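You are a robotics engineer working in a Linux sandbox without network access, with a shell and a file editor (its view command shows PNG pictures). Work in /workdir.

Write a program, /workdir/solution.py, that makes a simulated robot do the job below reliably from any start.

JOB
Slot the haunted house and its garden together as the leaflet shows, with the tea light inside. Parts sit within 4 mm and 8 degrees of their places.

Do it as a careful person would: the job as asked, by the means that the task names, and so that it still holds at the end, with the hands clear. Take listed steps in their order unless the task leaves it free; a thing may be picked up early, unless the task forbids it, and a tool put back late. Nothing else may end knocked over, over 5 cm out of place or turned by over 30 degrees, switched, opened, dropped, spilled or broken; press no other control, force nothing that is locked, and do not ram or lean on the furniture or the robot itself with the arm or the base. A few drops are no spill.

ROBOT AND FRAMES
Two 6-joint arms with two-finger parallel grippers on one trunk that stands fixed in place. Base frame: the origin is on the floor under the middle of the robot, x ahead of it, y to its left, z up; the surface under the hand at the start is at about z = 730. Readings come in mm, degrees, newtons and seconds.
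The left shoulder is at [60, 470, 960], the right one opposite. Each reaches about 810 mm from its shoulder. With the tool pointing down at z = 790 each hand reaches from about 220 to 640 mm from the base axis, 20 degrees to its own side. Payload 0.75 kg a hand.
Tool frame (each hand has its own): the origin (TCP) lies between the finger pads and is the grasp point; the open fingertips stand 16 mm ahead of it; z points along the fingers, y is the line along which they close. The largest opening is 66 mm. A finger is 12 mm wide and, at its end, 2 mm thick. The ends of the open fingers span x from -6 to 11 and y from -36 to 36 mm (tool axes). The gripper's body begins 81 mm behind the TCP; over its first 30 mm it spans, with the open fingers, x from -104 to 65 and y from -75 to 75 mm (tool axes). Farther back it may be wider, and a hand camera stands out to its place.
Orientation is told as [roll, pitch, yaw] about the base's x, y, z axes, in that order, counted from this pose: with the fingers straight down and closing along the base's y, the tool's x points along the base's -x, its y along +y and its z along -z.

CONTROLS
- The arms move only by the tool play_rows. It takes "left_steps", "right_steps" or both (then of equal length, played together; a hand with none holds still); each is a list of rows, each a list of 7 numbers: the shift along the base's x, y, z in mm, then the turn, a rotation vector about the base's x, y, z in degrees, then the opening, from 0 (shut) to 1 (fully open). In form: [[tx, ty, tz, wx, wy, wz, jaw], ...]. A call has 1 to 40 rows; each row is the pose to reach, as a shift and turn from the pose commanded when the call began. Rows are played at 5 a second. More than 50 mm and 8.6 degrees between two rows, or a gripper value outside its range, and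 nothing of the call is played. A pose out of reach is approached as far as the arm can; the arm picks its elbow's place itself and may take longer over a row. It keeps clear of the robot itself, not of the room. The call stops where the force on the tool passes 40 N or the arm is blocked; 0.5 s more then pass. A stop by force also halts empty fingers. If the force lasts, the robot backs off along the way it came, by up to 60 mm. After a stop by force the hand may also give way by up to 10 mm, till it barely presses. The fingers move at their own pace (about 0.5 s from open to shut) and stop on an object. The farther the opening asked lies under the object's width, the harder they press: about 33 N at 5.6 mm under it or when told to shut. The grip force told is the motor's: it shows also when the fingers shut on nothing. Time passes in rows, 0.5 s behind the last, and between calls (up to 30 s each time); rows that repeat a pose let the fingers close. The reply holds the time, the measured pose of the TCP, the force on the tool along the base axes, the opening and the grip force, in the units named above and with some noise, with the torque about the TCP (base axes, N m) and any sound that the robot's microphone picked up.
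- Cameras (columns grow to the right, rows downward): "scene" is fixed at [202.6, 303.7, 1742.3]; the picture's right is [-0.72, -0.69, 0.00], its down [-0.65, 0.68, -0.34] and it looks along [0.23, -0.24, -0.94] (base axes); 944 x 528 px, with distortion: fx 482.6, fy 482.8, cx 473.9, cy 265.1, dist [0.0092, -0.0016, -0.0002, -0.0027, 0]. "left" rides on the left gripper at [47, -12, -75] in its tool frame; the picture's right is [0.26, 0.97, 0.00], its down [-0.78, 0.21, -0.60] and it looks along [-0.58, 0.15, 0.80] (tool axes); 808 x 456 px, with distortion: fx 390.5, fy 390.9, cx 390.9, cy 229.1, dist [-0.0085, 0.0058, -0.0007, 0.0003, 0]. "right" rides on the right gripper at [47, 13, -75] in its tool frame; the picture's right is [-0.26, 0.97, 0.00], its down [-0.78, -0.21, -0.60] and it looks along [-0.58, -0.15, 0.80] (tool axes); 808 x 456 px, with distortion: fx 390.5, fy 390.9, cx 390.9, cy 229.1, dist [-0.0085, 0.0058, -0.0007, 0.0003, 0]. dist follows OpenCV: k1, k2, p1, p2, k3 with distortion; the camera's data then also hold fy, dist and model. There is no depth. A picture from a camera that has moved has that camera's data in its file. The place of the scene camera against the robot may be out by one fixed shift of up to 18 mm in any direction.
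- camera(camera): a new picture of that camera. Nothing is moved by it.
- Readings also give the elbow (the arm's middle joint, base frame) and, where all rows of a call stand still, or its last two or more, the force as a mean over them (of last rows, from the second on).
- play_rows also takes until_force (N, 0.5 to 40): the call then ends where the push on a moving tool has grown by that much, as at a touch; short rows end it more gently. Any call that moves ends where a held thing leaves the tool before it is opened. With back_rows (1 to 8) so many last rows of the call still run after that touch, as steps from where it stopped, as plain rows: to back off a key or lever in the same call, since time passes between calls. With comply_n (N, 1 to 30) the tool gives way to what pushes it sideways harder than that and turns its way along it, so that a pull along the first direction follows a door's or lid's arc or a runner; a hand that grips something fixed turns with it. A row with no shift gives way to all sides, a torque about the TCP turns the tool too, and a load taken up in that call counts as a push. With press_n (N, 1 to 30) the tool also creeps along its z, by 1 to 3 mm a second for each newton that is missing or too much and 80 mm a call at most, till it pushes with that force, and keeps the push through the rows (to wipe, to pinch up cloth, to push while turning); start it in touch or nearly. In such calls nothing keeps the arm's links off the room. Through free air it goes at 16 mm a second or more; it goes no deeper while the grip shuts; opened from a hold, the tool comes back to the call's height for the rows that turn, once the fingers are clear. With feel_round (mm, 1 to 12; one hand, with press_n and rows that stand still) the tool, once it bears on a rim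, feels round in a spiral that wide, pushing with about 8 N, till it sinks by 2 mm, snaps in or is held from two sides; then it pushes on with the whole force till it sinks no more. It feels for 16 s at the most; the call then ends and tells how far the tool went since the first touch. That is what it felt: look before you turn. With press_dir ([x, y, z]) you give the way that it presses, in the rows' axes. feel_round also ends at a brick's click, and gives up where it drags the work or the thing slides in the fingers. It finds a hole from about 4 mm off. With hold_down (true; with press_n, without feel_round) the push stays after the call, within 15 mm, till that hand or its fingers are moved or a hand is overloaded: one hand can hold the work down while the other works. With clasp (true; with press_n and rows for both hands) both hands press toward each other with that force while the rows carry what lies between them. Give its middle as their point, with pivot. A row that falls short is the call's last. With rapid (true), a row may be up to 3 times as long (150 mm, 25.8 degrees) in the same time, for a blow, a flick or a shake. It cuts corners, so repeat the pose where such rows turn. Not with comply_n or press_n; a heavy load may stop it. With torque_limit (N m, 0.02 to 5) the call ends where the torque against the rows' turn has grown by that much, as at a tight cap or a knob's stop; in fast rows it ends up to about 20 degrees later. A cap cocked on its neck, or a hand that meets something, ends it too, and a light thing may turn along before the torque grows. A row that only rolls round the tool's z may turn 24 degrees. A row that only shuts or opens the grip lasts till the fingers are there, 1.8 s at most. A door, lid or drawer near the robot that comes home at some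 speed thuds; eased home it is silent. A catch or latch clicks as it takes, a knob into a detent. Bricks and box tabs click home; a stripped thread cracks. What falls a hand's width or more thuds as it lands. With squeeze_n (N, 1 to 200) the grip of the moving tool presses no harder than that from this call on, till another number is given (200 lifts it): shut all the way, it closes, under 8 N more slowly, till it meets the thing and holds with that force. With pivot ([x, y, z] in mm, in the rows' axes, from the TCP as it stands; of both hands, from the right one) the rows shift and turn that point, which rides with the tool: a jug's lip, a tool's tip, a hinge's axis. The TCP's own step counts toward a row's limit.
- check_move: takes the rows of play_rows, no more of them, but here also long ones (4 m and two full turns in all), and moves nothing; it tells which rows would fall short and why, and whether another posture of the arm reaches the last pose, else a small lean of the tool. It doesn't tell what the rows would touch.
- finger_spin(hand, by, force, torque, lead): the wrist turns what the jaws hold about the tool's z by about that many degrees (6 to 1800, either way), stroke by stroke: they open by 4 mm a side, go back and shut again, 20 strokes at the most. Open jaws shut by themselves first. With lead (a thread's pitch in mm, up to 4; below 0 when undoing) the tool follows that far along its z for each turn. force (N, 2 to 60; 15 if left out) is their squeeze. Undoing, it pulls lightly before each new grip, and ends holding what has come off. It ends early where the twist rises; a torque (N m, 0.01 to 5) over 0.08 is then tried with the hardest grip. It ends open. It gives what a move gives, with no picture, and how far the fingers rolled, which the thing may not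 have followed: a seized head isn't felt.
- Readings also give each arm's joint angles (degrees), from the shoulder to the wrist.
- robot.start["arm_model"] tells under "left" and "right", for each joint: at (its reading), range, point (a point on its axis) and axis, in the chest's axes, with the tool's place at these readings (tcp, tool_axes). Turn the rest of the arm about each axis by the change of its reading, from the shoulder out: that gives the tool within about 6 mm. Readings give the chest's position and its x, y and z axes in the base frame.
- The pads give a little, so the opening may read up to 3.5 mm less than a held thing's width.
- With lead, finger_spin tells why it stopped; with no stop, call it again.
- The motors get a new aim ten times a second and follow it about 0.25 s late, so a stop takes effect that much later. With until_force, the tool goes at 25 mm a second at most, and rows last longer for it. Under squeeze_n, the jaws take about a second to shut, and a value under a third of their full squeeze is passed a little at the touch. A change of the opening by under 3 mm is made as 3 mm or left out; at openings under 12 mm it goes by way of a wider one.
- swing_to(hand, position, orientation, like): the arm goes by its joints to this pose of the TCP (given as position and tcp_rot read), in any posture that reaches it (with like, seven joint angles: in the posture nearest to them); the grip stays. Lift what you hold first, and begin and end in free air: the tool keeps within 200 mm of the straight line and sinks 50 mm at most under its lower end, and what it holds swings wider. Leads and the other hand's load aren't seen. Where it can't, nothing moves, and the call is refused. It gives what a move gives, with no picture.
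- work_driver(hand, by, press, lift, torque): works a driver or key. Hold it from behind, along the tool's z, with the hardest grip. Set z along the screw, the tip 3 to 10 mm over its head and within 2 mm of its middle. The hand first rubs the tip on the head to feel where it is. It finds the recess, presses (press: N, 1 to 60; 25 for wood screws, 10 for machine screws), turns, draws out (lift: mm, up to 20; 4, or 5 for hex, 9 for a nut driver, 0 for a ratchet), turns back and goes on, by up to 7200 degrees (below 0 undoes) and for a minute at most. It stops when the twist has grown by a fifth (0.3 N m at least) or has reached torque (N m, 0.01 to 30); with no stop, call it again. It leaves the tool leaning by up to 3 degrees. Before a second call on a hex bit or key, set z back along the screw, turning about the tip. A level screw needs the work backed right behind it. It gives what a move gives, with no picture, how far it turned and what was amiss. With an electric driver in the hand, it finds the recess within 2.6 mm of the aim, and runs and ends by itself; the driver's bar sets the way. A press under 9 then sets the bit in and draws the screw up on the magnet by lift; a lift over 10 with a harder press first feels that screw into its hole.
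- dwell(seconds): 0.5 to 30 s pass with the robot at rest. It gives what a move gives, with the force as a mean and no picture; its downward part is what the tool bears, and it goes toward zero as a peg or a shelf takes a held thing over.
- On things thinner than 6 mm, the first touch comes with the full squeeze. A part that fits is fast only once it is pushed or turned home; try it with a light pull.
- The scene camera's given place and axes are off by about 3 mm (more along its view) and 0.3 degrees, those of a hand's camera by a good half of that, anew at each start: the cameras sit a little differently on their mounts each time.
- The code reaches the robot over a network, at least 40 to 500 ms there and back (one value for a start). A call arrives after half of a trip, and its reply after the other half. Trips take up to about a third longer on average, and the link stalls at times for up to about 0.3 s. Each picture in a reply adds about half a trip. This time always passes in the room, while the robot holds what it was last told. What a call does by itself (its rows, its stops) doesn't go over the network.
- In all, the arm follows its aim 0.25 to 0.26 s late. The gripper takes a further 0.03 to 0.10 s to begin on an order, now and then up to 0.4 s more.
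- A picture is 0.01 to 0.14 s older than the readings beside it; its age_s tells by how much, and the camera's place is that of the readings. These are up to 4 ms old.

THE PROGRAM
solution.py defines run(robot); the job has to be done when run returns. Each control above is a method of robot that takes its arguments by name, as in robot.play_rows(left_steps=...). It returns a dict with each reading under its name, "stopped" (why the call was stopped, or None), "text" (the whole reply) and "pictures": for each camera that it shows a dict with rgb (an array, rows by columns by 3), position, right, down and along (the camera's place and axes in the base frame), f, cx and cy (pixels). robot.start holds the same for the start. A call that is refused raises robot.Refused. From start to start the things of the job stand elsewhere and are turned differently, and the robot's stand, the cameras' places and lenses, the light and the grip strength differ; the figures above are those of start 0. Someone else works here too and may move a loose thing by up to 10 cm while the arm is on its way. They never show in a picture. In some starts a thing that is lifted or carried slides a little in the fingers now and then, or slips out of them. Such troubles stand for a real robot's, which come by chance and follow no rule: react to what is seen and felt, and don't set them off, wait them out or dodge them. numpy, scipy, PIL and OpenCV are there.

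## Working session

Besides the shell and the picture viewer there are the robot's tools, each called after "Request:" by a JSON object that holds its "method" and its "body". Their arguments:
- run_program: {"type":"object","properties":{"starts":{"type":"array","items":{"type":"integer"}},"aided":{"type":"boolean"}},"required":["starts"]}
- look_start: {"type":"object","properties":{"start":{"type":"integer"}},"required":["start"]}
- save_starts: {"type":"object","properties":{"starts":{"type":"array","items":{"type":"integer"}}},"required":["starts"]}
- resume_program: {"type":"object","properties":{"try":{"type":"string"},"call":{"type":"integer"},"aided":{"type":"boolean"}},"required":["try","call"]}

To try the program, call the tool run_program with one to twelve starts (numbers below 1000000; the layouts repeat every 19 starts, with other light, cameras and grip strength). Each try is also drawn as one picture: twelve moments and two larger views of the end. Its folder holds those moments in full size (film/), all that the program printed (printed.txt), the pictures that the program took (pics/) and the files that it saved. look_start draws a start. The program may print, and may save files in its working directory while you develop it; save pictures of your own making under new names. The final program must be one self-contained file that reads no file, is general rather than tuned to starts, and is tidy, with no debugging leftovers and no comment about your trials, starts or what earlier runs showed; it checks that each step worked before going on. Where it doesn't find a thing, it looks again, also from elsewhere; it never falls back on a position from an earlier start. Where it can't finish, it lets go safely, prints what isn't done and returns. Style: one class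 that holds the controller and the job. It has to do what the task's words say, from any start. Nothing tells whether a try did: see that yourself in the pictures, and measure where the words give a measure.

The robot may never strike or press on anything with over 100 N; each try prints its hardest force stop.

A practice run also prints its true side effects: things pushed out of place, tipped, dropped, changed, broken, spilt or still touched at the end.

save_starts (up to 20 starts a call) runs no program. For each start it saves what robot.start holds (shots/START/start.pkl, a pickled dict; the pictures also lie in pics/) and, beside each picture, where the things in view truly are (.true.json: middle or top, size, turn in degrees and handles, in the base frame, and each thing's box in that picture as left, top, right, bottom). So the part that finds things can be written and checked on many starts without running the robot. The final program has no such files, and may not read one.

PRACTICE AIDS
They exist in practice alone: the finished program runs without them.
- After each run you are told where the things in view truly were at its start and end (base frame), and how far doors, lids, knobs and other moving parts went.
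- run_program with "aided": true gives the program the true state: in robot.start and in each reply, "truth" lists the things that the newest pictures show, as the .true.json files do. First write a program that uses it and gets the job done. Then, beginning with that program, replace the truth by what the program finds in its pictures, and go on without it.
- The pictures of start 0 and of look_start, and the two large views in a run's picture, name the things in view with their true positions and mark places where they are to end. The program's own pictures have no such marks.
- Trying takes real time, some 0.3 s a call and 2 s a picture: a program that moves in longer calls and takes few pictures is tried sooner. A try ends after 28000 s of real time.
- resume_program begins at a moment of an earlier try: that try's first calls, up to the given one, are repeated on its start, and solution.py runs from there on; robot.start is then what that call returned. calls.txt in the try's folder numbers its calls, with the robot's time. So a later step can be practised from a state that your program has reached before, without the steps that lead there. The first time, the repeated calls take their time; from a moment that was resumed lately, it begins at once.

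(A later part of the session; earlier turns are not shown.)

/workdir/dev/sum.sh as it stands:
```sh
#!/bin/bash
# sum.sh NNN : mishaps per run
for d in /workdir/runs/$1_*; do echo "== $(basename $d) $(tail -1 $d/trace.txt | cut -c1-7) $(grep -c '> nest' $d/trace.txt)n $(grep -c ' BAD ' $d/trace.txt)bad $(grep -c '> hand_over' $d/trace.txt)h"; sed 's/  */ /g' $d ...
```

Request:
{"method": "run_program", "body": {"starts": [96,97,98,99,100,101,102,103,104,105,106,107]}}

```text
start 96: the program ran to its end; ended at 1765 s after 682 calls; force stops 0; side effects: none; picture: runs/032_start96/film.png
truly, at the start (base frame, mm): garden base middle [430.0, 42.0, 745.0], turned -90.0 degrees; door wall middle [560.0, 276.0, 804.0], turned -90.0 degrees; window wall middle [560.0, 403.0, 804.0], turned -90.0 degrees; side wall middle [495.0, 277.0, 772.0], turned -90.0 degrees; side wall middle [495.0, 404.0, 772.0], turned -90.0 degrees; black tree middle [559.0, -194.0, 797.0], turned -90.0 degrees; brown tree middle [560.0, -309.0, 792.0], turned -90.0 degrees; card ghost middle [494.0, -193.0, 775.0], turned -90.0 degrees; card pumpkin middle [434.0, -318.0, 767.0], turned -90.0 degrees; gravestone middle [434.0, -173.0, 768.0], turned -90.0 degrees; gravestone middle [434.0, -243.0, 768.0], turned -90.0 degrees; fence middle [435.0, 277.0, 763.0], turned -90.0 degrees; fence middle [435.0, 404.0, 763.0], turned -90.0 degrees; card bat middle [494.0, -293.0, 763.0], turned -90.0 degrees; tea light middle [281.0, -13.0, 756.0], turned 29.0 degrees; roof middle [306.0, 295.0, 781.0], turned -64.0 degrees
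truly, at the end (base frame, mm): garden base middle [429.0, 40.0, 745.0], turned -89.0 degrees; door wall middle [433.0, 55.0, 804.0], turned -90.0 degrees; window wall middle [501.0, 56.0, 804.0], turned 91.0 degrees; side wall middle [468.0, 14.0, 782.0], turned 1.0 degrees; side wall middle [467.0, 97.0, 782.0], turned -179.0 degrees; black tree middle [483.0, -58.0, 797.0], turned -89.0 degrees; brown tree middle [483.0, -57.0, 802.0], turned -180.0 degrees; card ghost middle [390.0, 158.0, 775.0], turned -89.0 degrees; card pumpkin middle [390.0, 102.0, 767.0], turned 91.0 degrees; gravestone middle [392.0, -77.0, 768.0], turned -89.0 degrees; gravestone middle [392.0, -16.0, 768.0], turned -89.0 degrees; fence middle [348.0, -46.0, 763.0], turned -90.0 degrees; fence middle [347.0, 135.0, 763.0], turned 90.0 degrees; card bat middle [447.0, 55.0, 902.0], turned -89.0 degrees; roof middle [444.0, 55.0, 848.0], turned 91.0 degrees; tower middle [479.0, 157.0, 798.0], turned 91.0 degrees
At the ghost: the ghost doesn't go home.
At the roof: no grasp takes the roof to its place.
At the roof: no grasp takes the roof to its place.
At the roof: no grasp takes the roof to its place.
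At the roof: no grasp takes the roof to its place.
FAIL too many mishaps
15 set 1764.8 cpu 166

start 97: the program ran to its end; ended at 2089 s after 765 calls; force stops 0; side effects: none; picture: runs/032_start97/film.png
truly, at the start (base frame, mm): garden base middle [508.0, -53.0, 745.0], turned -92.0 degrees; door wall middle [645.0, 178.0, 804.0], turned -92.0 degrees; window wall middle [649.0, 305.0, 804.0], turned -92.0 degrees; side wall middle [580.0, 180.0, 772.0], turned -92.0 degrees; side wall middle [584.0, 307.0, 772.0], turned -92.0 degrees; black tree middle [631.0, -292.0, 797.0], turned -92.0 degrees; brown tree middle [628.0, -407.0, 792.0], turned -92.0 degrees; card ghost middle [566.0, -290.0, 775.0], turned -92.0 degrees; card pumpkin middle [502.0, -413.0, 767.0], turned -92.0 degrees; gravestone middle [506.0, -268.0, 768.0], turned -92.0 degrees; gravestone middle [504.0, -338.0, 768.0], turned -92.0 degrees; fence middle [520.0, 181.0, 763.0], turned -92.0 degrees; fence middle [524.0, 308.0, 763.0], turned -92.0 degrees; card bat middle [563.0, -390.0, 763.0], turned -92.0 degrees; tea light middle [387.0, -255.0, 756.0], turned 16.0 degrees; roof middle [410.0, 288.0, 781.0], turned 50.0 degrees
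truly, at the end (base frame, mm): garden base middle [470.0, -79.0, 745.0], turned -69.0 degrees; door wall middle [469.0, -63.0, 804.0], turned -69.0 degrees; side wall middle [515.0, -90.0, 783.0], turned -159.0 degrees; side wall middle [486.0, -12.0, 782.0], turned -159.0 degrees; black tree middle [553.0, -152.0, 797.0], turned -69.0 degrees; brown tree middle [553.0, -151.0, 802.0], turned -159.0 degrees; card ghost middle [392.0, 18.0, 775.0], turned -69.0 degrees; card pumpkin middle [412.0, -34.0, 767.0], turned 111.0 degrees; gravestone middle [475.0, -201.0, 768.0], turned -70.0 degrees; gravestone middle [454.0, -145.0, 768.0], turned -69.0 degrees; fence middle [423.0, -187.0, 763.0], turned -69.0 degrees; fence middle [359.0, -18.0, 763.0], turned 111.0 degrees; card bat middle [503.0, -51.0, 903.0], turned -69.0 degrees; tea light middle [500.0, -51.0, 764.0], turned -157.0 degrees; roof middle [503.0, -50.0, 849.0], turned 111.0 degrees; tower middle [475.0, 47.0, 798.0], turned 21.0 degrees
At the fence: the fence doesn't go home.
All parts are in their places.
17 set 2088.6 cpu 161

start 98: the program ran to its end; ended at 1801 s after 642 calls; force stops 0; side effects: none; picture: runs/032_start98/film.png
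truly, at the start (base frame, mm): garden base middle [485.0, 45.0, 745.0], turned -90.0 degrees; door wall middle [615.0, 280.0, 804.0], turned -90.0 degrees; window wall middle [615.0, 407.0, 804.0], turned -90.0 degrees; side wall middle [550.0, 280.0, 772.0], turned -90.0 degrees; side wall middle [550.0, 407.0, 772.0], turned -90.0 degrees; black tree middle [615.0, -190.0, 797.0], turned -90.0 degrees; brown tree middle [616.0, -305.0, 792.0], turned -90.0 degrees; card ghost middle [550.0, -190.0, 775.0], turned -90.0 degrees; card pumpkin middle [490.0, -315.0, 767.0], turned -90.0 degrees; gravestone middle [490.0, -170.0, 768.0], turned -90.0 degrees; gravestone middle [490.0, -240.0, 768.0], turned -90.0 degrees; fence middle [490.0, 280.0, 763.0], turned -90.0 degrees; fence middle [490.0, 407.0, 763.0], turned -90.0 degrees; card bat middle [550.0, -290.0, 763.0], turned -90.0 degrees; tea light middle [316.0, 29.0, 756.0], turned -157.0 degrees; roof middle [354.0, 316.0, 781.0], turned 103.0 degrees
truly, at the end (base frame, mm): garden base middle [458.0, 64.0, 745.0], turned -86.0 degrees; door wall middle [461.0, 79.0, 804.0], turned -86.0 degrees; window wall middle [529.0, 83.0, 804.0], turned -86.0 degrees; side wall middle [497.0, 39.0, 782.0], turned 4.0 degrees; side wall middle [492.0, 123.0, 782.0], turned -176.0 degrees; black tree middle [516.0, -30.0, 797.0], turned -86.0 degrees; brown tree middle [516.0, -30.0, 802.0], turned -177.0 degrees; card ghost middle [413.0, 179.0, 775.0], turned -86.0 degrees; card pumpkin middle [416.0, 124.0, 767.0], turned -87.0 degrees; gravestone middle [427.0, -53.0, 768.0], turned -87.0 degrees; gravestone middle [423.0, 6.0, 768.0], turned -87.0 degrees; fence middle [381.0, -26.0, 763.0], turned -86.0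 degrees; fence middle [370.0, 154.0, 763.0], turned 93.0 degrees; card bat middle [495.0, 81.0, 903.0], turned -86.0 degrees; roof middle [495.0, 81.0, 849.0], turned -86.0 degrees; tower middle [501.0, 183.0, 798.0], turned -176.0 degrees
All parts are in their places.
17 set 1800.7 cpu 155

start 99: the program ran to its end; ended at 1545 s after 587 calls; force stops 0; side effects: none; picture: runs/032_start99/film.png
truly, at the start (base frame, mm): garden base middle [438.0, -6.0, 745.0], turned -88.0 degrees; door wall middle [561.0, 232.0, 804.0], turned -88.0 degrees; window wall middle [558.0, 359.0, 804.0], turned -88.0 degrees; side wall middle [496.0, 231.0, 772.0], turned -88.0 degrees; side wall middle [493.0, 357.0, 772.0], turned -88.0 degrees; black tree middle [575.0, -237.0, 797.0], turned -88.0 degrees; brown tree middle [579.0, -352.0, 792.0], turned -88.0 degrees; card ghost middle [510.0, -239.0, 775.0], turned -88.0 degrees; card pumpkin middle [454.0, -366.0, 767.0], turned -88.0 degrees; gravestone middle [450.0, -221.0, 768.0], turned -88.0 degrees; gravestone middle [452.0, -291.0, 768.0], turned -88.0 degrees; fence middle [436.0, 229.0, 763.0], turned -88.0 degrees; fence middle [433.0, 356.0, 763.0], turned -88.0 degrees; card bat middle [513.0, -339.0, 763.0], turned -88.0 degrees; tea light middle [295.0, -91.0, 756.0], turned -110.0 degrees; roof middle [319.0, 291.0, 781.0], turned 42.0 degrees
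truly, at the end (base frame, mm): garden base middle [406.0, -26.0, 745.0], turned -76.0 degrees; door wall middle [406.0, -10.0, 804.0], turned -76.0 degrees; window wall middle [472.0, 6.0, 804.0], turned -76.0 degrees; side wall middle [450.0, -42.0, 783.0], turned -166.0 degrees; side wall middle [429.0, 39.0, 782.0], turned -166.0 degrees; black tree middle [480.0, -108.0, 797.0], turned -75.0 degrees; brown tree middle [481.0, -108.0, 802.0], turned -166.0 degrees; card ghost middle [340.0, 79.0, 775.0], turned -75.0 degrees; card pumpkin middle [354.0, 24.0, 767.0], turned 105.0 degrees; gravestone middle [398.0, -148.0, 768.0], turned -76.0 degrees; gravestone middle [383.0, -90.0, 768.0], turned -76.0 degrees; fence middle [348.0, -129.0, 763.0], turned -75.0 degrees; fence middle [303.0, 46.0, 763.0], turned 104.0 degrees; card bat middle [442.0, -1.0, 903.0], turned 104.0 degrees; roof middle [442.0, -1.0, 849.0], turned -76.0 degrees; tower middle [426.0, 99.0, 798.0], turned 14.0 degrees
At the side wall: the right arm finds no free way.
At the fence: the left arm finds no free way.
All parts are in their places.
17 set 1544.8 cpu 144

start 100: the program ran to its end; ended at 1998 s after 771 calls; force stops 0; side effects: none; picture: runs/032_start100/film.png
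truly, at the start (base frame, mm): garden base middle [453.0, -54.0, 745.0], turned -90.0 degrees; door wall middle [583.0, 181.0, 804.0], turned -90.0 degrees; window wall middle [584.0, 308.0, 804.0], turned -90.0 degrees; side wall middle [518.0, 181.0, 772.0], turned -90.0 degrees; side wall middle [519.0, 308.0, 772.0], turned -90.0 degrees; black tree middle [582.0, -289.0, 797.0], turned -90.0 degrees; brown tree middle [583.0, -404.0, 792.0], turned -90.0 degrees; card ghost middle [517.0, -289.0, 775.0], turned -90.0 degrees; card pumpkin middle [457.0, -414.0, 767.0], turned -90.0 degrees; gravestone middle [457.0, -269.0, 768.0], turned -90.0 degrees; gravestone middle [457.0, -339.0, 768.0], turned -90.0 degrees; fence middle [458.0, 181.0, 763.0], turned -90.0 degrees; fence middle [459.0, 308.0, 763.0], turned -90.0 degrees; card bat middle [517.0, -389.0, 763.0], turned -90.0 degrees; roof middle [352.0, 289.0, 781.0], turned 71.0 degrees; tower middle [396.0, -572.0, 748.0], turned -78.0 degrees
truly, at the end (base frame, mm): garden base middle [418.0, -47.0, 745.0], turned -77.0 degrees; door wall middle [417.0, -32.0, 804.0], turned -77.0 degrees; window wall middle [483.0, -17.0, 804.0], turned -77.0 degrees; side wall middle [460.0, -65.0, 782.0], turned -167.0 degrees; side wall middle [442.0, 17.0, 782.0], turned 13.0 degrees; black tree middle [490.0, -131.0, 797.0], turned -77.0 degrees; brown tree middle [491.0, -130.0, 802.0], turned -167.0 degrees; card ghost middle [355.0, 60.0, 775.0], turned -77.0 degrees; card pumpkin middle [367.0, 5.0, 767.0], turned 103.0 degrees; gravestone middle [407.0, -169.0, 768.0], turned 103.0 degrees; gravestone middle [393.0, -110.0, 768.0], turned -77.0 degrees; fence middle [357.0, -148.0, 763.0], turned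 -77.0 degrees; fence middle [317.0, 27.0, 763.0], turned 103.0 degrees; card bat middle [452.0, -24.0, 903.0], turned -77.0 degrees; tea light middle [452.0, -23.0, 764.0], turned 76.0 degrees; roof middle [452.0, -24.0, 849.0], turned -77.0 degrees
At the tower: the tower isn't where it was.
At the cap: the cap is nowhere to be seen.
All parts are in their places.
17 set 1997.8 cpu 220

start 101: the program ran to its end; ended at 1649 s after 658 calls; force stops 0; side effects: none; picture: runs/032_start101/film.png
truly, at the start (base frame, mm): garden base middle [468.0, -105.0, 745.0], turned -89.0 degrees; door wall middle [595.0, 131.0, 804.0], turned -89.0 degrees; window wall middle [593.0, 258.0, 804.0], turned -89.0 degrees; side wall middle [530.0, 130.0, 772.0], turned -89.0 degrees; side wall middle [528.0, 257.0, 772.0], turned -89.0 degrees; black tree middle [601.0, -339.0, 797.0], turned -89.0 degrees; brown tree middle [603.0, -454.0, 792.0], turned -89.0 degrees; card ghost middle [536.0, -340.0, 775.0], turned -89.0 degrees; card pumpkin middle [477.0, -465.0, 767.0], turned -89.0 degrees; gravestone middle [475.0, -320.0, 768.0], turned -89.0 degrees; gravestone middle [476.0, -390.0, 768.0], turned -89.0 degrees; fence middle [470.0, 130.0, 763.0], turned -89.0 degrees; fence middle [468.0, 257.0, 763.0], turned -89.0 degrees; card bat middle [537.0, -440.0, 763.0], turned -89.0 degrees; tea light middle [417.0, -315.0, 756.0], turned -104.0 degrees; roof middle [345.0, 187.0, 781.0], turned 39.0 degrees
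truly, at the end (base frame, mm): garden base middle [430.0, -105.0, 745.0], turned -76.0 degrees; door wall middle [431.0, -89.0, 804.0], turned -76.0 degrees; side wall middle [474.0, -121.0, 783.0], turned -166.0 degrees; side wall middle [454.0, -40.0, 782.0], turned -166.0 degrees; black tree middle [503.0, -188.0, 797.0], turned -76.0 degrees; brown tree middle [504.0, -187.0, 802.0], turned -166.0 degrees; card ghost middle [365.0, 1.0, 775.0], turned -76.0 degrees; card pumpkin middle [378.0, -53.0, 767.0], turned -76.0 degrees; gravestone middle [420.0, -226.0, 768.0], turned 104.0 degrees; gravestone middle [406.0, -168.0, 768.0], turned -76.0 degrees; fence middle [370.0, -206.0, 763.0], turned -76.0 degrees; fence middle [327.0, -32.0, 763.0], turned -76.0 degrees; card bat middle [466.0, -80.0, 903.0], turned 104.0 degrees; roof middle [466.0, -80.0, 849.0], turned -76.0 degrees; tower middle [450.0, 20.0, 798.0], turned -76.0 degrees; spire middle [450.0, 20.0, 881.0], turned 15.0 degrees
At the side wall: the right arm finds no free way.
At the fence: the right arm finds no free way.
At the roof: no grasp takes the roof to its place.
At the roof: no grasp takes the roof to its place.
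At the roof: no grasp takes the roof to its place.
At the roof: no grasp takes the roof to its place.
FAIL too many mishaps
16 set 1648.7 cpu 140

start 102: the program ran to its end; ended at 1594 s after 627 calls; force stops 0; side effects: none; picture: runs/032_start102/film.png
truly, at the start (base frame, mm): garden base middle [481.0, -12.0, 745.0], turned 91.0 degrees; door wall middle [584.0, 230.0, 804.0], turned -90.0 degrees; window wall middle [585.0, 357.0, 804.0], turned -90.0 degrees; side wall middle [519.0, 230.0, 772.0], turned -90.0 degrees; side wall middle [520.0, 357.0, 772.0], turned -90.0 degrees; black tree middle [582.0, -240.0, 797.0], turned -90.0 degrees; brown tree middle [582.0, -355.0, 792.0], turned -90.0 degrees; card ghost middle [517.0, -240.0, 775.0], turned -90.0 degrees; card pumpkin middle [456.0, -364.0, 767.0], turned -90.0 degrees; gravestone middle [457.0, -219.0, 768.0], turned -90.0 degrees; gravestone middle [457.0, -289.0, 768.0], turned -90.0 degrees; fence middle [459.0, 231.0, 763.0], turned -90.0 degrees; fence middle [460.0, 358.0, 763.0], turned -90.0 degrees; card bat middle [516.0, -340.0, 763.0], turned -90.0 degrees; tea light middle [291.0, -181.0, 756.0], turned 59.0 degrees; roof middle [319.0, 306.0, 781.0], turned -120.0 degrees
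truly, at the end (base frame, mm): garden base middle [446.0, -14.0, 745.0], turned 89.0 degrees; door wall middle [441.0, -29.0, 804.0], turned -91.0 degrees; window wall middle [374.0, -27.0, 804.0], turned -91.0 degrees; side wall middle [409.0, 14.0, 783.0], turned -1.0 degrees; side wall middle [407.0, -70.0, 782.0], turned 179.0 degrees; black tree middle [396.0, 85.0, 797.0], turned -91.0 degrees; brown tree middle [396.0, 86.0, 802.0], turned 179.0 degrees; card ghost middle [481.0, -133.0, 775.0], turned -92.0 degrees; card pumpkin middle [482.0, -77.0, 767.0], turned -91.0 degrees; gravestone middle [486.0, 100.0, 768.0], turned -91.0 degrees; gravestone middle [485.0, 41.0, 768.0], turned -91.0 degrees; fence middle [530.0, 69.0, 763.0], turned -91.0 degrees; fence middle [526.0, -111.0, 763.0], turned 89.0 degrees; card bat middle [407.0, -28.0, 903.0], turned 89.0 degrees; roof middle [407.0, -28.0, 849.0], turned 89.0 degrees; tower middle [393.0, -129.0, 798.0], turned -1.0 degrees
All parts are in their places.
17 set 1594.2 cpu 145

start 103: the program ran to its end; ended at 1828 s after 696 calls; force stops 0; side effects: none; picture: runs/032_start103/film.png
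truly, at the start (base frame, mm): garden base middle [449.0, 15.0, 745.0], turned -177.0 degrees; door wall middle [615.0, 280.0, 804.0], turned -90.0 degrees; window wall middle [615.0, 407.0, 804.0], turned -90.0 degrees; side wall middle [550.0, 280.0, 772.0], turned -90.0 degrees; side wall middle [550.0, 407.0, 772.0], turned -90.0 degrees; black tree middle [615.0, -190.0, 797.0], turned -90.0 degrees; brown tree middle [616.0, -305.0, 792.0], turned -90.0 degrees; card ghost middle [550.0, -190.0, 775.0], turned -90.0 degrees; card pumpkin middle [490.0, -315.0, 767.0], turned -90.0 degrees; gravestone middle [490.0, -170.0, 768.0], turned -90.0 degrees; gravestone middle [490.0, -240.0, 768.0], turned -90.0 degrees; fence middle [490.0, 280.0, 763.0], turned -90.0 degrees; fence middle [490.0, 407.0, 763.0], turned -90.0 degrees; card bat middle [550.0, -290.0, 763.0], turned -90.0 degrees; tea light middle [301.0, -173.0, 756.0], turned 103.0 degrees; roof middle [363.0, 410.0, 781.0], turned -29.0 degrees
truly, at the end (base frame, mm): garden base middle [413.0, 34.0, 745.0], turned -178.0 degrees; door wall middle [428.0, 31.0, 804.0], turned 2.0 degrees; window wall middle [430.0, -37.0, 804.0], turned 2.0 degrees; side wall middle [387.0, -5.0, 782.0], turned -88.0 degrees; side wall middle [471.0, -2.0, 782.0], turned -88.0 degrees; black tree middle [318.0, -22.0, 797.0], turned -178.0 degrees; brown tree middle [318.0, -21.0, 802.0], turned -88.0 degrees; card ghost middle [529.0, 76.0, 775.0], turned 2.0 degrees; card pumpkin middle [473.0, 74.0, 767.0], turned -178.0 degrees; gravestone middle [296.0, 67.0, 768.0], turned -178.0 degrees; gravestone middle [355.0, 70.0, 768.0], turned -178.0 degrees; fence middle [325.0, 113.0, 763.0], turned 2.0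 degrees; fence middle [505.0, 120.0, 763.0], turned 3.0 degrees; card bat middle [429.0, -3.0, 903.0], turned -178.0 degrees; tea light middle [430.0, -3.0, 764.0], turned -178.0 degrees; roof middle [429.0, -3.0, 849.0], turned 2.0 degrees
At the side wall: the left arm doesn't reach that far.
All parts are in their places.
17 set 1828.2 cpu 171

start 104: the program ran to its end; ended at 2174 s after 829 calls; force stops 0; side effects: none; picture: runs/032_start104/film.png
truly, at the start (base frame, mm): garden base middle [460.0, -20.0, 745.0], turned 175.0 degrees; door wall middle [615.0, 230.0, 804.0], turned -90.0 degrees; window wall middle [615.0, 357.0, 804.0], turned -90.0 degrees; side wall middle [550.0, 230.0, 772.0], turned -90.0 degrees; side wall middle [550.0, 357.0, 772.0], turned -90.0 degrees; black tree middle [615.0, -240.0, 797.0], turned -90.0 degrees; brown tree middle [616.0, -355.0, 792.0], turned -90.0 degrees; card ghost middle [550.0, -240.0, 775.0], turned -90.0 degrees; card pumpkin middle [490.0, -365.0, 767.0], turned -90.0 degrees; gravestone middle [490.0, -220.0, 768.0], turned -90.0 degrees; gravestone middle [490.0, -290.0, 768.0], turned -90.0 degrees; fence middle [490.0, 230.0, 763.0], turned -90.0 degrees; fence middle [490.0, 357.0, 763.0], turned -90.0 degrees; card bat middle [550.0, -340.0, 763.0], turned -90.0 degrees; tea light middle [322.0, -213.0, 756.0], turned -131.0 degrees; roof middle [377.0, 335.0, 781.0], turned -69.0 degrees
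truly, at the end (base frame, mm): garden base middle [423.0, 3.0, 745.0], turned 174.0 degrees; door wall middle [438.0, -2.0, 804.0], turned -6.0 degrees; window wall middle [431.0, -70.0, 804.0], turned -6.0 degrees; side wall middle [393.0, -32.0, 782.0], turned -96.0 degrees; side wall middle [476.0, -40.0, 782.0], turned -96.0 degrees; black tree middle [320.0, -38.0, 797.0], turned 174.0 degrees; brown tree middle [321.0, -38.0, 802.0], turned -96.0 degrees; card ghost middle [545.0, 29.0, 775.0], turned -6.0 degrees; card pumpkin middle [489.0, 35.0, 767.0], turned -5.0 degrees; gravestone middle [311.0, 53.0, 768.0], turned 174.0 degrees; gravestone middle [372.0, 47.0, 768.0], turned -6.0 degrees; fence middle [347.0, 94.0, 763.0], turned -6.0 degrees; fence middle [526.0, 75.0, 763.0], turned -6.0 degrees; card bat middle [435.0, -34.0, 903.0], turned -6.0 degrees; tea light middle [435.0, -36.0, 764.0], turned -15.0 degrees; roof middle [435.0, -34.0, 849.0], turned -6.0 degrees
At the cap: the cap is nowhere to be seen.
All parts are in their places.
17 set 2173.6 cpu 223

start 105: the program ran to its end; ended at 574 s after 231 calls; force stops 0; side effects: none; picture: runs/032_start105/film.png
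truly, at the start (base frame, mm): garden base middle [523.0, 44.0, 745.0], turned -91.0 degrees; door wall middle [658.0, 276.0, 804.0], turned -91.0 degrees; window wall middle [661.0, 403.0, 804.0], turned -91.0 degrees; side wall middle [593.0, 277.0, 772.0], turned -91.0 degrees; side wall middle [596.0, 404.0, 772.0], turned -91.0 degrees; black tree middle [648.0, -194.0, 797.0], turned -91.0 degrees; brown tree middle [646.0, -309.0, 792.0], turned -91.0 degrees; card ghost middle [583.0, -193.0, 775.0], turned -91.0 degrees; card pumpkin middle [520.0, -317.0, 767.0], turned -91.0 degrees; gravestone middle [523.0, -172.0, 768.0], turned -91.0 degrees; gravestone middle [522.0, -242.0, 768.0], turned -91.0 degrees; fence middle [533.0, 278.0, 763.0], turned -91.0 degrees; fence middle [536.0, 405.0, 763.0], turned -91.0 degrees; card bat middle [580.0, -293.0, 763.0], turned -91.0 degrees; tea light middle [338.0, -7.0, 756.0], turned 37.0 degrees; roof middle [424.0, 301.0, 781.0], turned -91.0 degrees
truly, at the end (base frame, mm): garden base middle [514.0, 49.0, 745.0], turned -92.0 degrees; door wall middle [519.0, 63.0, 804.0], turned -93.0 degrees; window wall middle [587.0, 60.0, 804.0], turned -93.0 degrees; side wall middle [589.0, 274.0, 772.0], turned -80.0 degrees; side wall middle [555.0, 104.0, 782.0], turned -2.0 degrees; black tree middle [648.0, -194.0, 797.0], turned -91.0 degrees; brown tree middle [646.0, -309.0, 792.0], turned -91.0 degrees; card ghost middle [583.0, -193.0, 775.0], turned -91.0 degrees; gravestone middle [523.0, -172.0, 768.0], turned -91.0 degrees; gravestone middle [522.0, -242.0, 768.0], turned -91.0 degrees; fence middle [530.0, 263.0, 763.0], turned -80.0 degrees; fence middle [509.0, 388.0, 763.0], turned -80.0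 degrees; tea light middle [553.0, 62.0, 764.0], turned 5.0 degrees; roof middle [424.0, 301.0, 781.0], turned -91.0 degrees; tower middle [333.0, -242.0, 796.0], turned 0.0 degrees; spire middle [398.0, -221.0, 774.0], turned 102.0 degrees
At the side wall: no grasp takes the side wall to its place.
At the side wall: no grasp takes the side wall to its place.
At the side wall: no grasp takes the side wall to its place.
At the side wall: no grasp takes the side wall to its place.
FAIL too many mishaps
4 set 573.3 cpu 53

start 106: the program ran to its end; ended at 1795 s after 738 calls; force stops 0; side effects: none; picture: runs/032_start106/film.png
truly, at the start (base frame, mm): garden base middle [535.0, -105.0, 745.0], turned -90.0 degrees; door wall middle [665.0, 130.0, 804.0], turned -90.0 degrees; window wall middle [665.0, 257.0, 804.0], turned -90.0 degrees; side wall middle [600.0, 130.0, 772.0], turned -90.0 degrees; side wall middle [600.0, 257.0, 772.0], turned -90.0 degrees; black tree middle [665.0, -340.0, 797.0], turned -90.0 degrees; brown tree middle [666.0, -455.0, 792.0], turned -90.0 degrees; card ghost middle [600.0, -340.0, 775.0], turned -90.0 degrees; card pumpkin middle [540.0, -465.0, 767.0], turned -90.0 degrees; gravestone middle [540.0, -320.0, 768.0], turned -90.0 degrees; gravestone middle [540.0, -390.0, 768.0], turned -90.0 degrees; fence middle [540.0, 130.0, 763.0], turned -90.0 degrees; fence middle [540.0, 257.0, 763.0], turned -90.0 degrees; card bat middle [600.0, -440.0, 763.0], turned -90.0 degrees; tea light middle [384.0, -314.0, 756.0], turned 81.0 degrees; roof middle [449.0, 271.0, 781.0], turned -97.0 degrees
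truly, at the end (base frame, mm): garden base middle [500.0, -133.0, 745.0], turned -88.0 degrees; door wall middle [504.0, -118.0, 804.0], turned -87.0 degrees; window wall middle [572.0, -115.0, 804.0], turned -87.0 degrees; side wall middle [539.0, -158.0, 782.0], turned 2.0 degrees; side wall middle [536.0, -75.0, 782.0], turned -178.0 degrees; black tree middle [557.0, -228.0, 797.0], turned -88.0 degrees; brown tree middle [557.0, -228.0, 802.0], turned -177.0 degrees; card ghost middle [457.0, -17.0, 775.0], turned -88.0 degrees; card pumpkin middle [460.0, -72.0, 767.0], turned -88.0 degrees; gravestone middle [468.0, -251.0, 768.0], turned 92.0 degrees; gravestone middle [465.0, -190.0, 768.0], turned 93.0 degrees; fence middle [422.0, -221.0, 763.0], turned -88.0 degrees; fence middle [415.0, -42.0, 763.0], turned -88.0 degrees; card bat middle [539.0, -117.0, 903.0], turned -88.0 degrees; tea light middle [539.0, -117.0, 764.0], turned 171.0 degrees; roof middle [539.0, -117.0, 849.0], turned 92.0 degrees
At the side wall: the left arm stopped: stopped in row 28 (left hand): the held thing left the tool; the commanded pose is now the measured one.
At the roof: no grasp takes the roof to its place.
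At the roof: no grasp takes the roof to its place.
All parts are in their places.
17 set 1795.4 cpu 170

start 107: the program ran to its end; ended at 1970 s after 796 calls; force stops 0; side effects: none; picture: runs/032_start107/film.png
truly, at the start (base frame, mm): garden base middle [476.0, 48.0, 745.0], turned -93.0 degrees; door wall middle [618.0, 276.0, 804.0], turned -93.0 degrees; window wall middle [625.0, 403.0, 804.0], turned -93.0 degrees; side wall middle [553.0, 279.0, 772.0], turned -93.0 degrees; side wall middle [560.0, 406.0, 772.0], turned -93.0 degrees; black tree middle [594.0, -194.0, 797.0], turned -93.0 degrees; brown tree middle [589.0, -308.0, 792.0], turned -93.0 degrees; card ghost middle [529.0, -190.0, 775.0], turned -93.0 degrees; card pumpkin middle [463.0, -312.0, 767.0], turned -93.0 degrees; gravestone middle [470.0, -167.0, 768.0], turned -93.0 degrees; gravestone middle [467.0, -237.0, 768.0], turned -93.0 degrees; fence middle [494.0, 282.0, 763.0], turned -93.0 degrees; fence middle [500.0, 409.0, 763.0], turned -93.0 degrees; card bat middle [524.0, -290.0, 763.0], turned -93.0 degrees; tea light middle [328.0, -12.0, 756.0], turned -45.0 degrees; roof middle [387.0, 437.0, 781.0], turned -46.0 degrees
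truly, at the end (base frame, mm): garden base middle [433.0, 44.0, 745.0], turned -92.0 degrees; door wall middle [438.0, 58.0, 804.0], turned -92.0 degrees; window wall middle [506.0, 56.0, 804.0], turned -92.0 degrees; side wall middle [471.0, 16.0, 782.0], turned -2.0 degrees; side wall middle [473.0, 100.0, 782.0], turned 178.0 degrees; black tree middle [482.0, -56.0, 797.0], turned -92.0 degrees; brown tree middle [482.0, -56.0, 802.0], turned 178.0 degrees; card ghost middle [399.0, 163.0, 775.0], turned -92.0 degrees; card pumpkin middle [398.0, 107.0, 767.0], turned 88.0 degrees; gravestone middle [392.0, -71.0, 768.0], turned -91.0 degrees; gravestone middle [393.0, -11.0, 768.0], turned -92.0 degrees; fence middle [349.0, -39.0, 763.0], turned -92.0 degrees; fence middle [355.0, 141.0, 763.0], turned 88.0 degrees; card bat middle [472.0, 57.0, 903.0], turned -92.0 degrees; roof middle [472.0, 57.0, 849.0], turned 88.0 degrees; tower middle [488.0, 159.0, 798.0], turned -2.0 degrees
At the gravestone: the gravestone doesn't go home.
At the gravestone: the gravestone doesn't go home.
At the fence: the rack came along with the fence.
All parts are in their places.
17 set 1970.2 cpu 173
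```

```bash
cd /workdir; N=9 W=170 dev/sum.sh 032; python3 dev/nests.py 032
```

```text
== 032_start100   1998  5n 42bad 1h
 810 c312 ! grip the tower isn't where it was
 831 c325 SEEK tower True [ 291.3 -527.7 746.7 57.7 77.1 -57.4] normal [-1. -0.01 -0.02]
 1160 c452 SEEK cap False [ 447.1 83.5 855.1 -6.2 -0.1 -165.8] normal [ 0.07 -0.01 1. ]
 1160 c452 ! keep_track the cap is nowhere to be seen
== 032_start101   1649  3n 33bad 3h
 440 c179 NOPATH left [48. 19. 90. 34. 35. 80.] [ 26. -11. 106. -0. 85. 26.] [('side wall', array([ 5.8, 25. ])), ('gripper', array([10.6, 25. ]))]
 440 c179 NOPATH right [ 65. 18. 90. -43. 46. 15.] [ 50. 44. 57. -10. 67. 40.] [('window wall', array([25., 2.])), ('door wall', array([25. , 2.4])), ('gripper', array([5
 440 c179 ! seat the right arm finds no free way
 572 c236 NOPATH right [ 65. 9. 79. -30. 48. -13.] [41. 36. 71. -5. 65. 31.] [('window wall', array([25. , 3.8])), ('door wall', array([25. , 3.8])), ('gripper', array([ 
 1513 c602 NOPATH right [ 62. 6. 86. -28. 55. -22.] [ 16. 28. 118. 63. 52. -136.] [('base', array([25. , 11.5])), ('gripper', array([ 5.4, 25. ]))]
 1513 c602 NOPATH left [ 60. 16. 77. -9. 37. 138.] [ 26. -11. 106. -0. 85. 26.] [('fence', array([ 6.1, 25. ])), ('gripper', array([ 8.5, 25. ]))]
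 1513 c602 NOPATH right [ 62. 6. 86. -28. 55. -22.] [ 16. 28. 118. 63. 52. -136.] [('base', array([25. , 11.5])), ('gripper', array([ 5.4, 25. ]))]
 1513 c602 ! seat the right arm finds no free way
 1617 c639 ! advance no grasp takes the roof to its place
== 032_start102   1594  4n 13bad 5h
 614 c243 SEEK roof True [334.3 246.5 736.6 0.3 0.2 60.6] normal [-0. 0.01 1. ]
 1221 c483 NOPATH left [ 56. 0. 102. -19. 39. -28.] [ 31. 42. 82. 37. 46. -84.] [('base', array([25. , 11.5])), ('gripper', array([ 6.2, 25. ]))]
== 032_start103   1828  3n 38bad 4h
 470 c176 ! seat the left arm doesn't reach that far
== 032_start104   2174  4n 61bad 2h
 526 c194 NOPATH right [ 68. 25. 71. -18. 39. -16.] [ 44. 56. 34. 7. 83. -41.] [('window wall', array([25. , 3.8])), ('door wall', array([25. , 4.1])), ('gripper', array(
 1203 c469 SEEK cap False [541.8 -57.2 855.2 -2.4 0. -95. ] normal [ 0.03 -0.02 1. ]
 1203 c469 ! keep_track the cap is nowhere to be seen
== 032_start105    573  1n 1bad 0h
 542 c213 ! advance no grasp takes the side wall to its place
 553 c219 ! advance no grasp takes the side wall to its place
 563 c225 ! advance no grasp takes the side wall to its place
 573 c231 ! advance no grasp takes the side wall to its place
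== 032_start106   1795  3n 39bad 5h
 590 c244 ODD play_rows {'stopped': 'stopped in row 28 (left hand): the held thing left the tool; the commanded pose is now the measured one', 'heard': 'thud', 'stopped i
 592 c246 ! hand_over the left arm stopped: stopped in row 28 (left hand): the held thing left the tool; the commanded pose is now the measured one
 623 c263 SEEK side wall True [433.7 -62.8 753.9 78.5 -52.3 -52.7] normal [-0. 1. 0.]
 719 c303 ! advance no grasp takes the roof to its place
 728 c310 ! advance no grasp takes the roof to its place
== 032_start107   1970  3n 27bad 4h
 1273 c514 ! seat the gravestone doesn't go home
 1387 c562 ! seat the gravestone doesn't go home
 1736 c706 ! lift the rack came along with the fence
 1865 c760 SEEK fence True [488.3 284.2 752.4 -0.2 -0.3 87.3] normal [ 0. -0.01 1. ]
== 032_start96   1765  3n 57bad 3h
 1477 c565 ! seat the ghost doesn't go home
 1732 c664 ! advance no grasp takes the roof to its place
 1743 c670 ! advance no grasp takes the roof to its place
 1754 c676 ! advance no grasp takes the roof to its place
 1765 c682 ! advance no grasp takes the roof to its place
== 032_start97   2089  3n 24bad 3h
 970 c379 SEEK tower True [ 318.9 -434.3 736.5 -0.1 -0.1 3. ] normal [ 0. -0. 1.]
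 1922 c698 ! seat the fence doesn't go home
== 032_start98   1801  3n 23bad 3h
== 032_start99   1545  3n 12bad 1h
 529 c207 NOPATH left [ 57. 13. 77. 2. 44. 133.] [ 26. -11. 106. -0. 85. 26.] [('side wall', array([ 6.2, 25. ])), ('gripper', array([12., 25.]))]
 529 c207 NOPATH right [ 61. 10. 75. -18. 65. -27.] [49. 48. 49. -6. 76. 36.] [('window wall', array([25. , 3.4])), ('door wall', array([25. , 3.4])), ('gripper', array([
 529 c207 ! seat the right arm finds no free way
 1342 c515 NOPATH right [ 56. 51. 61. 24. 53. 119.] [ 26. -11. 106. 0. 85. 26.] [('bat', array([ 5.8, 25. ])), ('ghost', array([ 1.6, 25. ])), ('cap', array([12.7, 25. ])
 1342 c515 NOPATH left [ 16. 23. 110. -1. 47. 108.] [ 60. 39. 82. 0. 59. -16.] [('base', array([25. , 11.5])), ('rack', array([19.7, 25. ])), ('gripper', array([ 25. , -1
 1342 c515 ! seat the left arm finds no free way
== 32_start100
   3 side wall l 63.8 W 53.3 43.6 29.7 26.9 G 14.2 W 6.0 -0.2
   6 bat r N (-0,2,-0.3) -0.3 -3.6 W -0.7 G -0.1 W -0.3 T
   8 cap r N (0,-1,-6.0) W 1.2 N (-0,-2,-5.1) W -0.1 G 5.0 W 1.0
   10 brown tree r 106.5 W 95.8 84.1 72.4 61.6 51.5 47.2 46.9 102.4 W 100.9 104.0 W 90.4 76.2 62.1 53.2 53.1 G 47.5 W 35.1 22.2 11.3 -0.2 -0.6
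== 32_start101
   3 side wall r 64.7 W 53.1 41.1 35.3 34.4 G 25.0 W 13.0 0.9 -0.7
== 32_start102
   3 side wall r 65.8 W 54.0 43.0 32.1 29.1 G 24.9 W 14.2 3.3 -0.1
   7 tower r N (0,0,0.0) N (-0,2,-7.8) W -0.0
== 32_start103
   6 bat r N (0,-3,-0.2) -0.0 0.2 -0.1 0.1 -0.0 0.1 0.2 0.1 0.1 N (0,-3,0.1) -0.0 0.1 0.0 0.2 0.2 -5.0 W 0.3 T
   13 pumpkin l N (-0,0,-2.9) W -0.4 G -0.0 W -0.2 G -0.6 W -0.5
   6 bat r W -0.2 T G 1.2 W -0.1
== 32_start104
   1 window wall l N (-2,-0,0.4) -5.9 W 0.3 G 0.3 W 0.3
   7 tower r N (2,-0,-7.9) W -0.2 G 0.2 W -0.1
   8 cap r N (1,-0,-5.9) W 0.6 G 10.0 W 9.2 N (1,0,-8.0) W 1.2 G 1.3 W 1.1
   11 gravestone r N (0,0,-4.9) W -0.3 G 1.1 W 1.1
   13 pumpkin r N (0,1,-2.8) W 0.5 G -0.5 W -0.5
   13 pumpkin l N (-1,0,-5.1) W 0.1 G 0.0 W 0.0
   6 bat r W -0.4 G -0.3 W -0.8 T G -0.2 W -0.5 T
== 32_start105
== 32_start106
   6 bat r W 0.6 T G 0.7 W 0.2
== 32_start107
   0 tea light l N (-0,-0,-3.7) W 0.3 G 0.9 W 0.6
   1 window wall l N (0,0,-4.4) W -0.0 G -0.1 W -0.5
   3 side wall l 65.3 W 52.7 41.0 29.5 24.9 24.2 G 16.2 W 5.0 -3.9
   4 side wall l 67.6 W 63.2 46.9 40.0 23.1 11.5 1.0 -0.6 G 1.1 W -0.5 G -0.2 W -0.7
   6 bat r N (-1,-1,-4.6) W 0.2 T G 0.3 W 0.1
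   12 gravestone r N (-0,-1,-1.5) -5.3 W 0.8 G 3.3 W 3.1 G 3.7 W 3.1 G 2.7 W 2.6 G 2.7 W 2.5 G 3.0 W 2.8 G 3.1 W 2.8
   12 gravestone r N (1,0,0.1) -6.8 W 0.2 G 3.1 W 3.0 G 4.2 W 3.8 G 4.0 W 3.8 G 5.1 W 4.7 G 5.0 W 4.8 G 5.1 W 4.9
   12 gravestone r N (2,-0,2.3) 2.3 2.2 2.2 -1.0 -6.7 W 2.2 G 1.6 W 1.4
== 032_start96
   0 tea light l N (1,-0,-3.3) W 0.6 G 0.8 W 0.4
   6 bat r N (-1,1,0.4) -7.2 W 0.4 T G 0.7 W 0.6 T G 0.2 W -0.1
   11 gravestone r N (-0,0,-0.2) 0.1 -3.5 W -0.1 G 1.5 W 1.3
   14 ghost r N (1,-1,-2.3) W 6.1 N (1,-0,-2.4) W 4.2 G 2.9 W 2.5 G 4.8 W 4.0 G 8.2 W 8.0 N (5,2,4.1) -0.5 6.3 0.1 3.8 -0.1 3.7 0.5 3.9 0.6 N (4,2,1.7) -0.5 4.5 0.6 5.0 1.3 4.1 1.0 4.2 1.6
== 032_start97
   0 tea light r N (-1,-2,-3.3) W 0.5 G 0.5 W -0.1 G 0.1 W -0.3
   6 bat r N (-1,-2,-8.6) W 0.6 G 0.5 W 0.3
   15 fence l N (1,1,1.9) 1.8 2.1 2.1 2.3 2.0 1.9 1.7 2.1 1.7 N (-0,-0,3.1) 3.4 3.5 3.4 3.6 3.3 3.4 3.4 3.5 3.1 N (1,0,4.2) 3.9 3.7 4.0 4.1 4.0 4.1 3.9 4.0 3.8 N (0,1,4.1) 4.1 4.2 4.1 4.2 4.2 4.4 4.0 4.1 4.0 N (0,1,3.6) 3.6 3.7 3.4 3.6 3.4 3.8 3.5 3.5 3.4 N (1,-1,3.0) 2.8 3.1 2.8 3.2 3.0 3.1 2.8 3.1 2.9 N (0,-1,2.6) 2.4 2.7 2.7 2.6 2.5 2.6 2.6 2.6 2.3
== 032_start98
   1 window wall l N (1,1,-4.7) W -0.5 G -0.5 W -0.3
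   4 side wall l 76.1 W 70.2 62.3 54.7 43.5 34.9 19.3 8.9 -0.6 G -0.0 W -0.2 G -0.2 W -0.5 G -0.1 W -0.5
   6 bat r N (-0,-1,-0.2) -7.0 W 0.1 G 1.5 W -0.3 T
   10 brown tree r 100.7 W 87.3 71.3 59.1 47.6 39.8 28.4 18.1 7.9 -0.2 G 0.2 W -0.1
== 032_start99
   3 side wall l 63.7 W 51.0 40.4 29.0 28.5 G 25.2 W 13.7 3.4 -0.4
   12 gravestone r N (1,-0,-3.4) W 0.2 G 0.8 W 0.2
```

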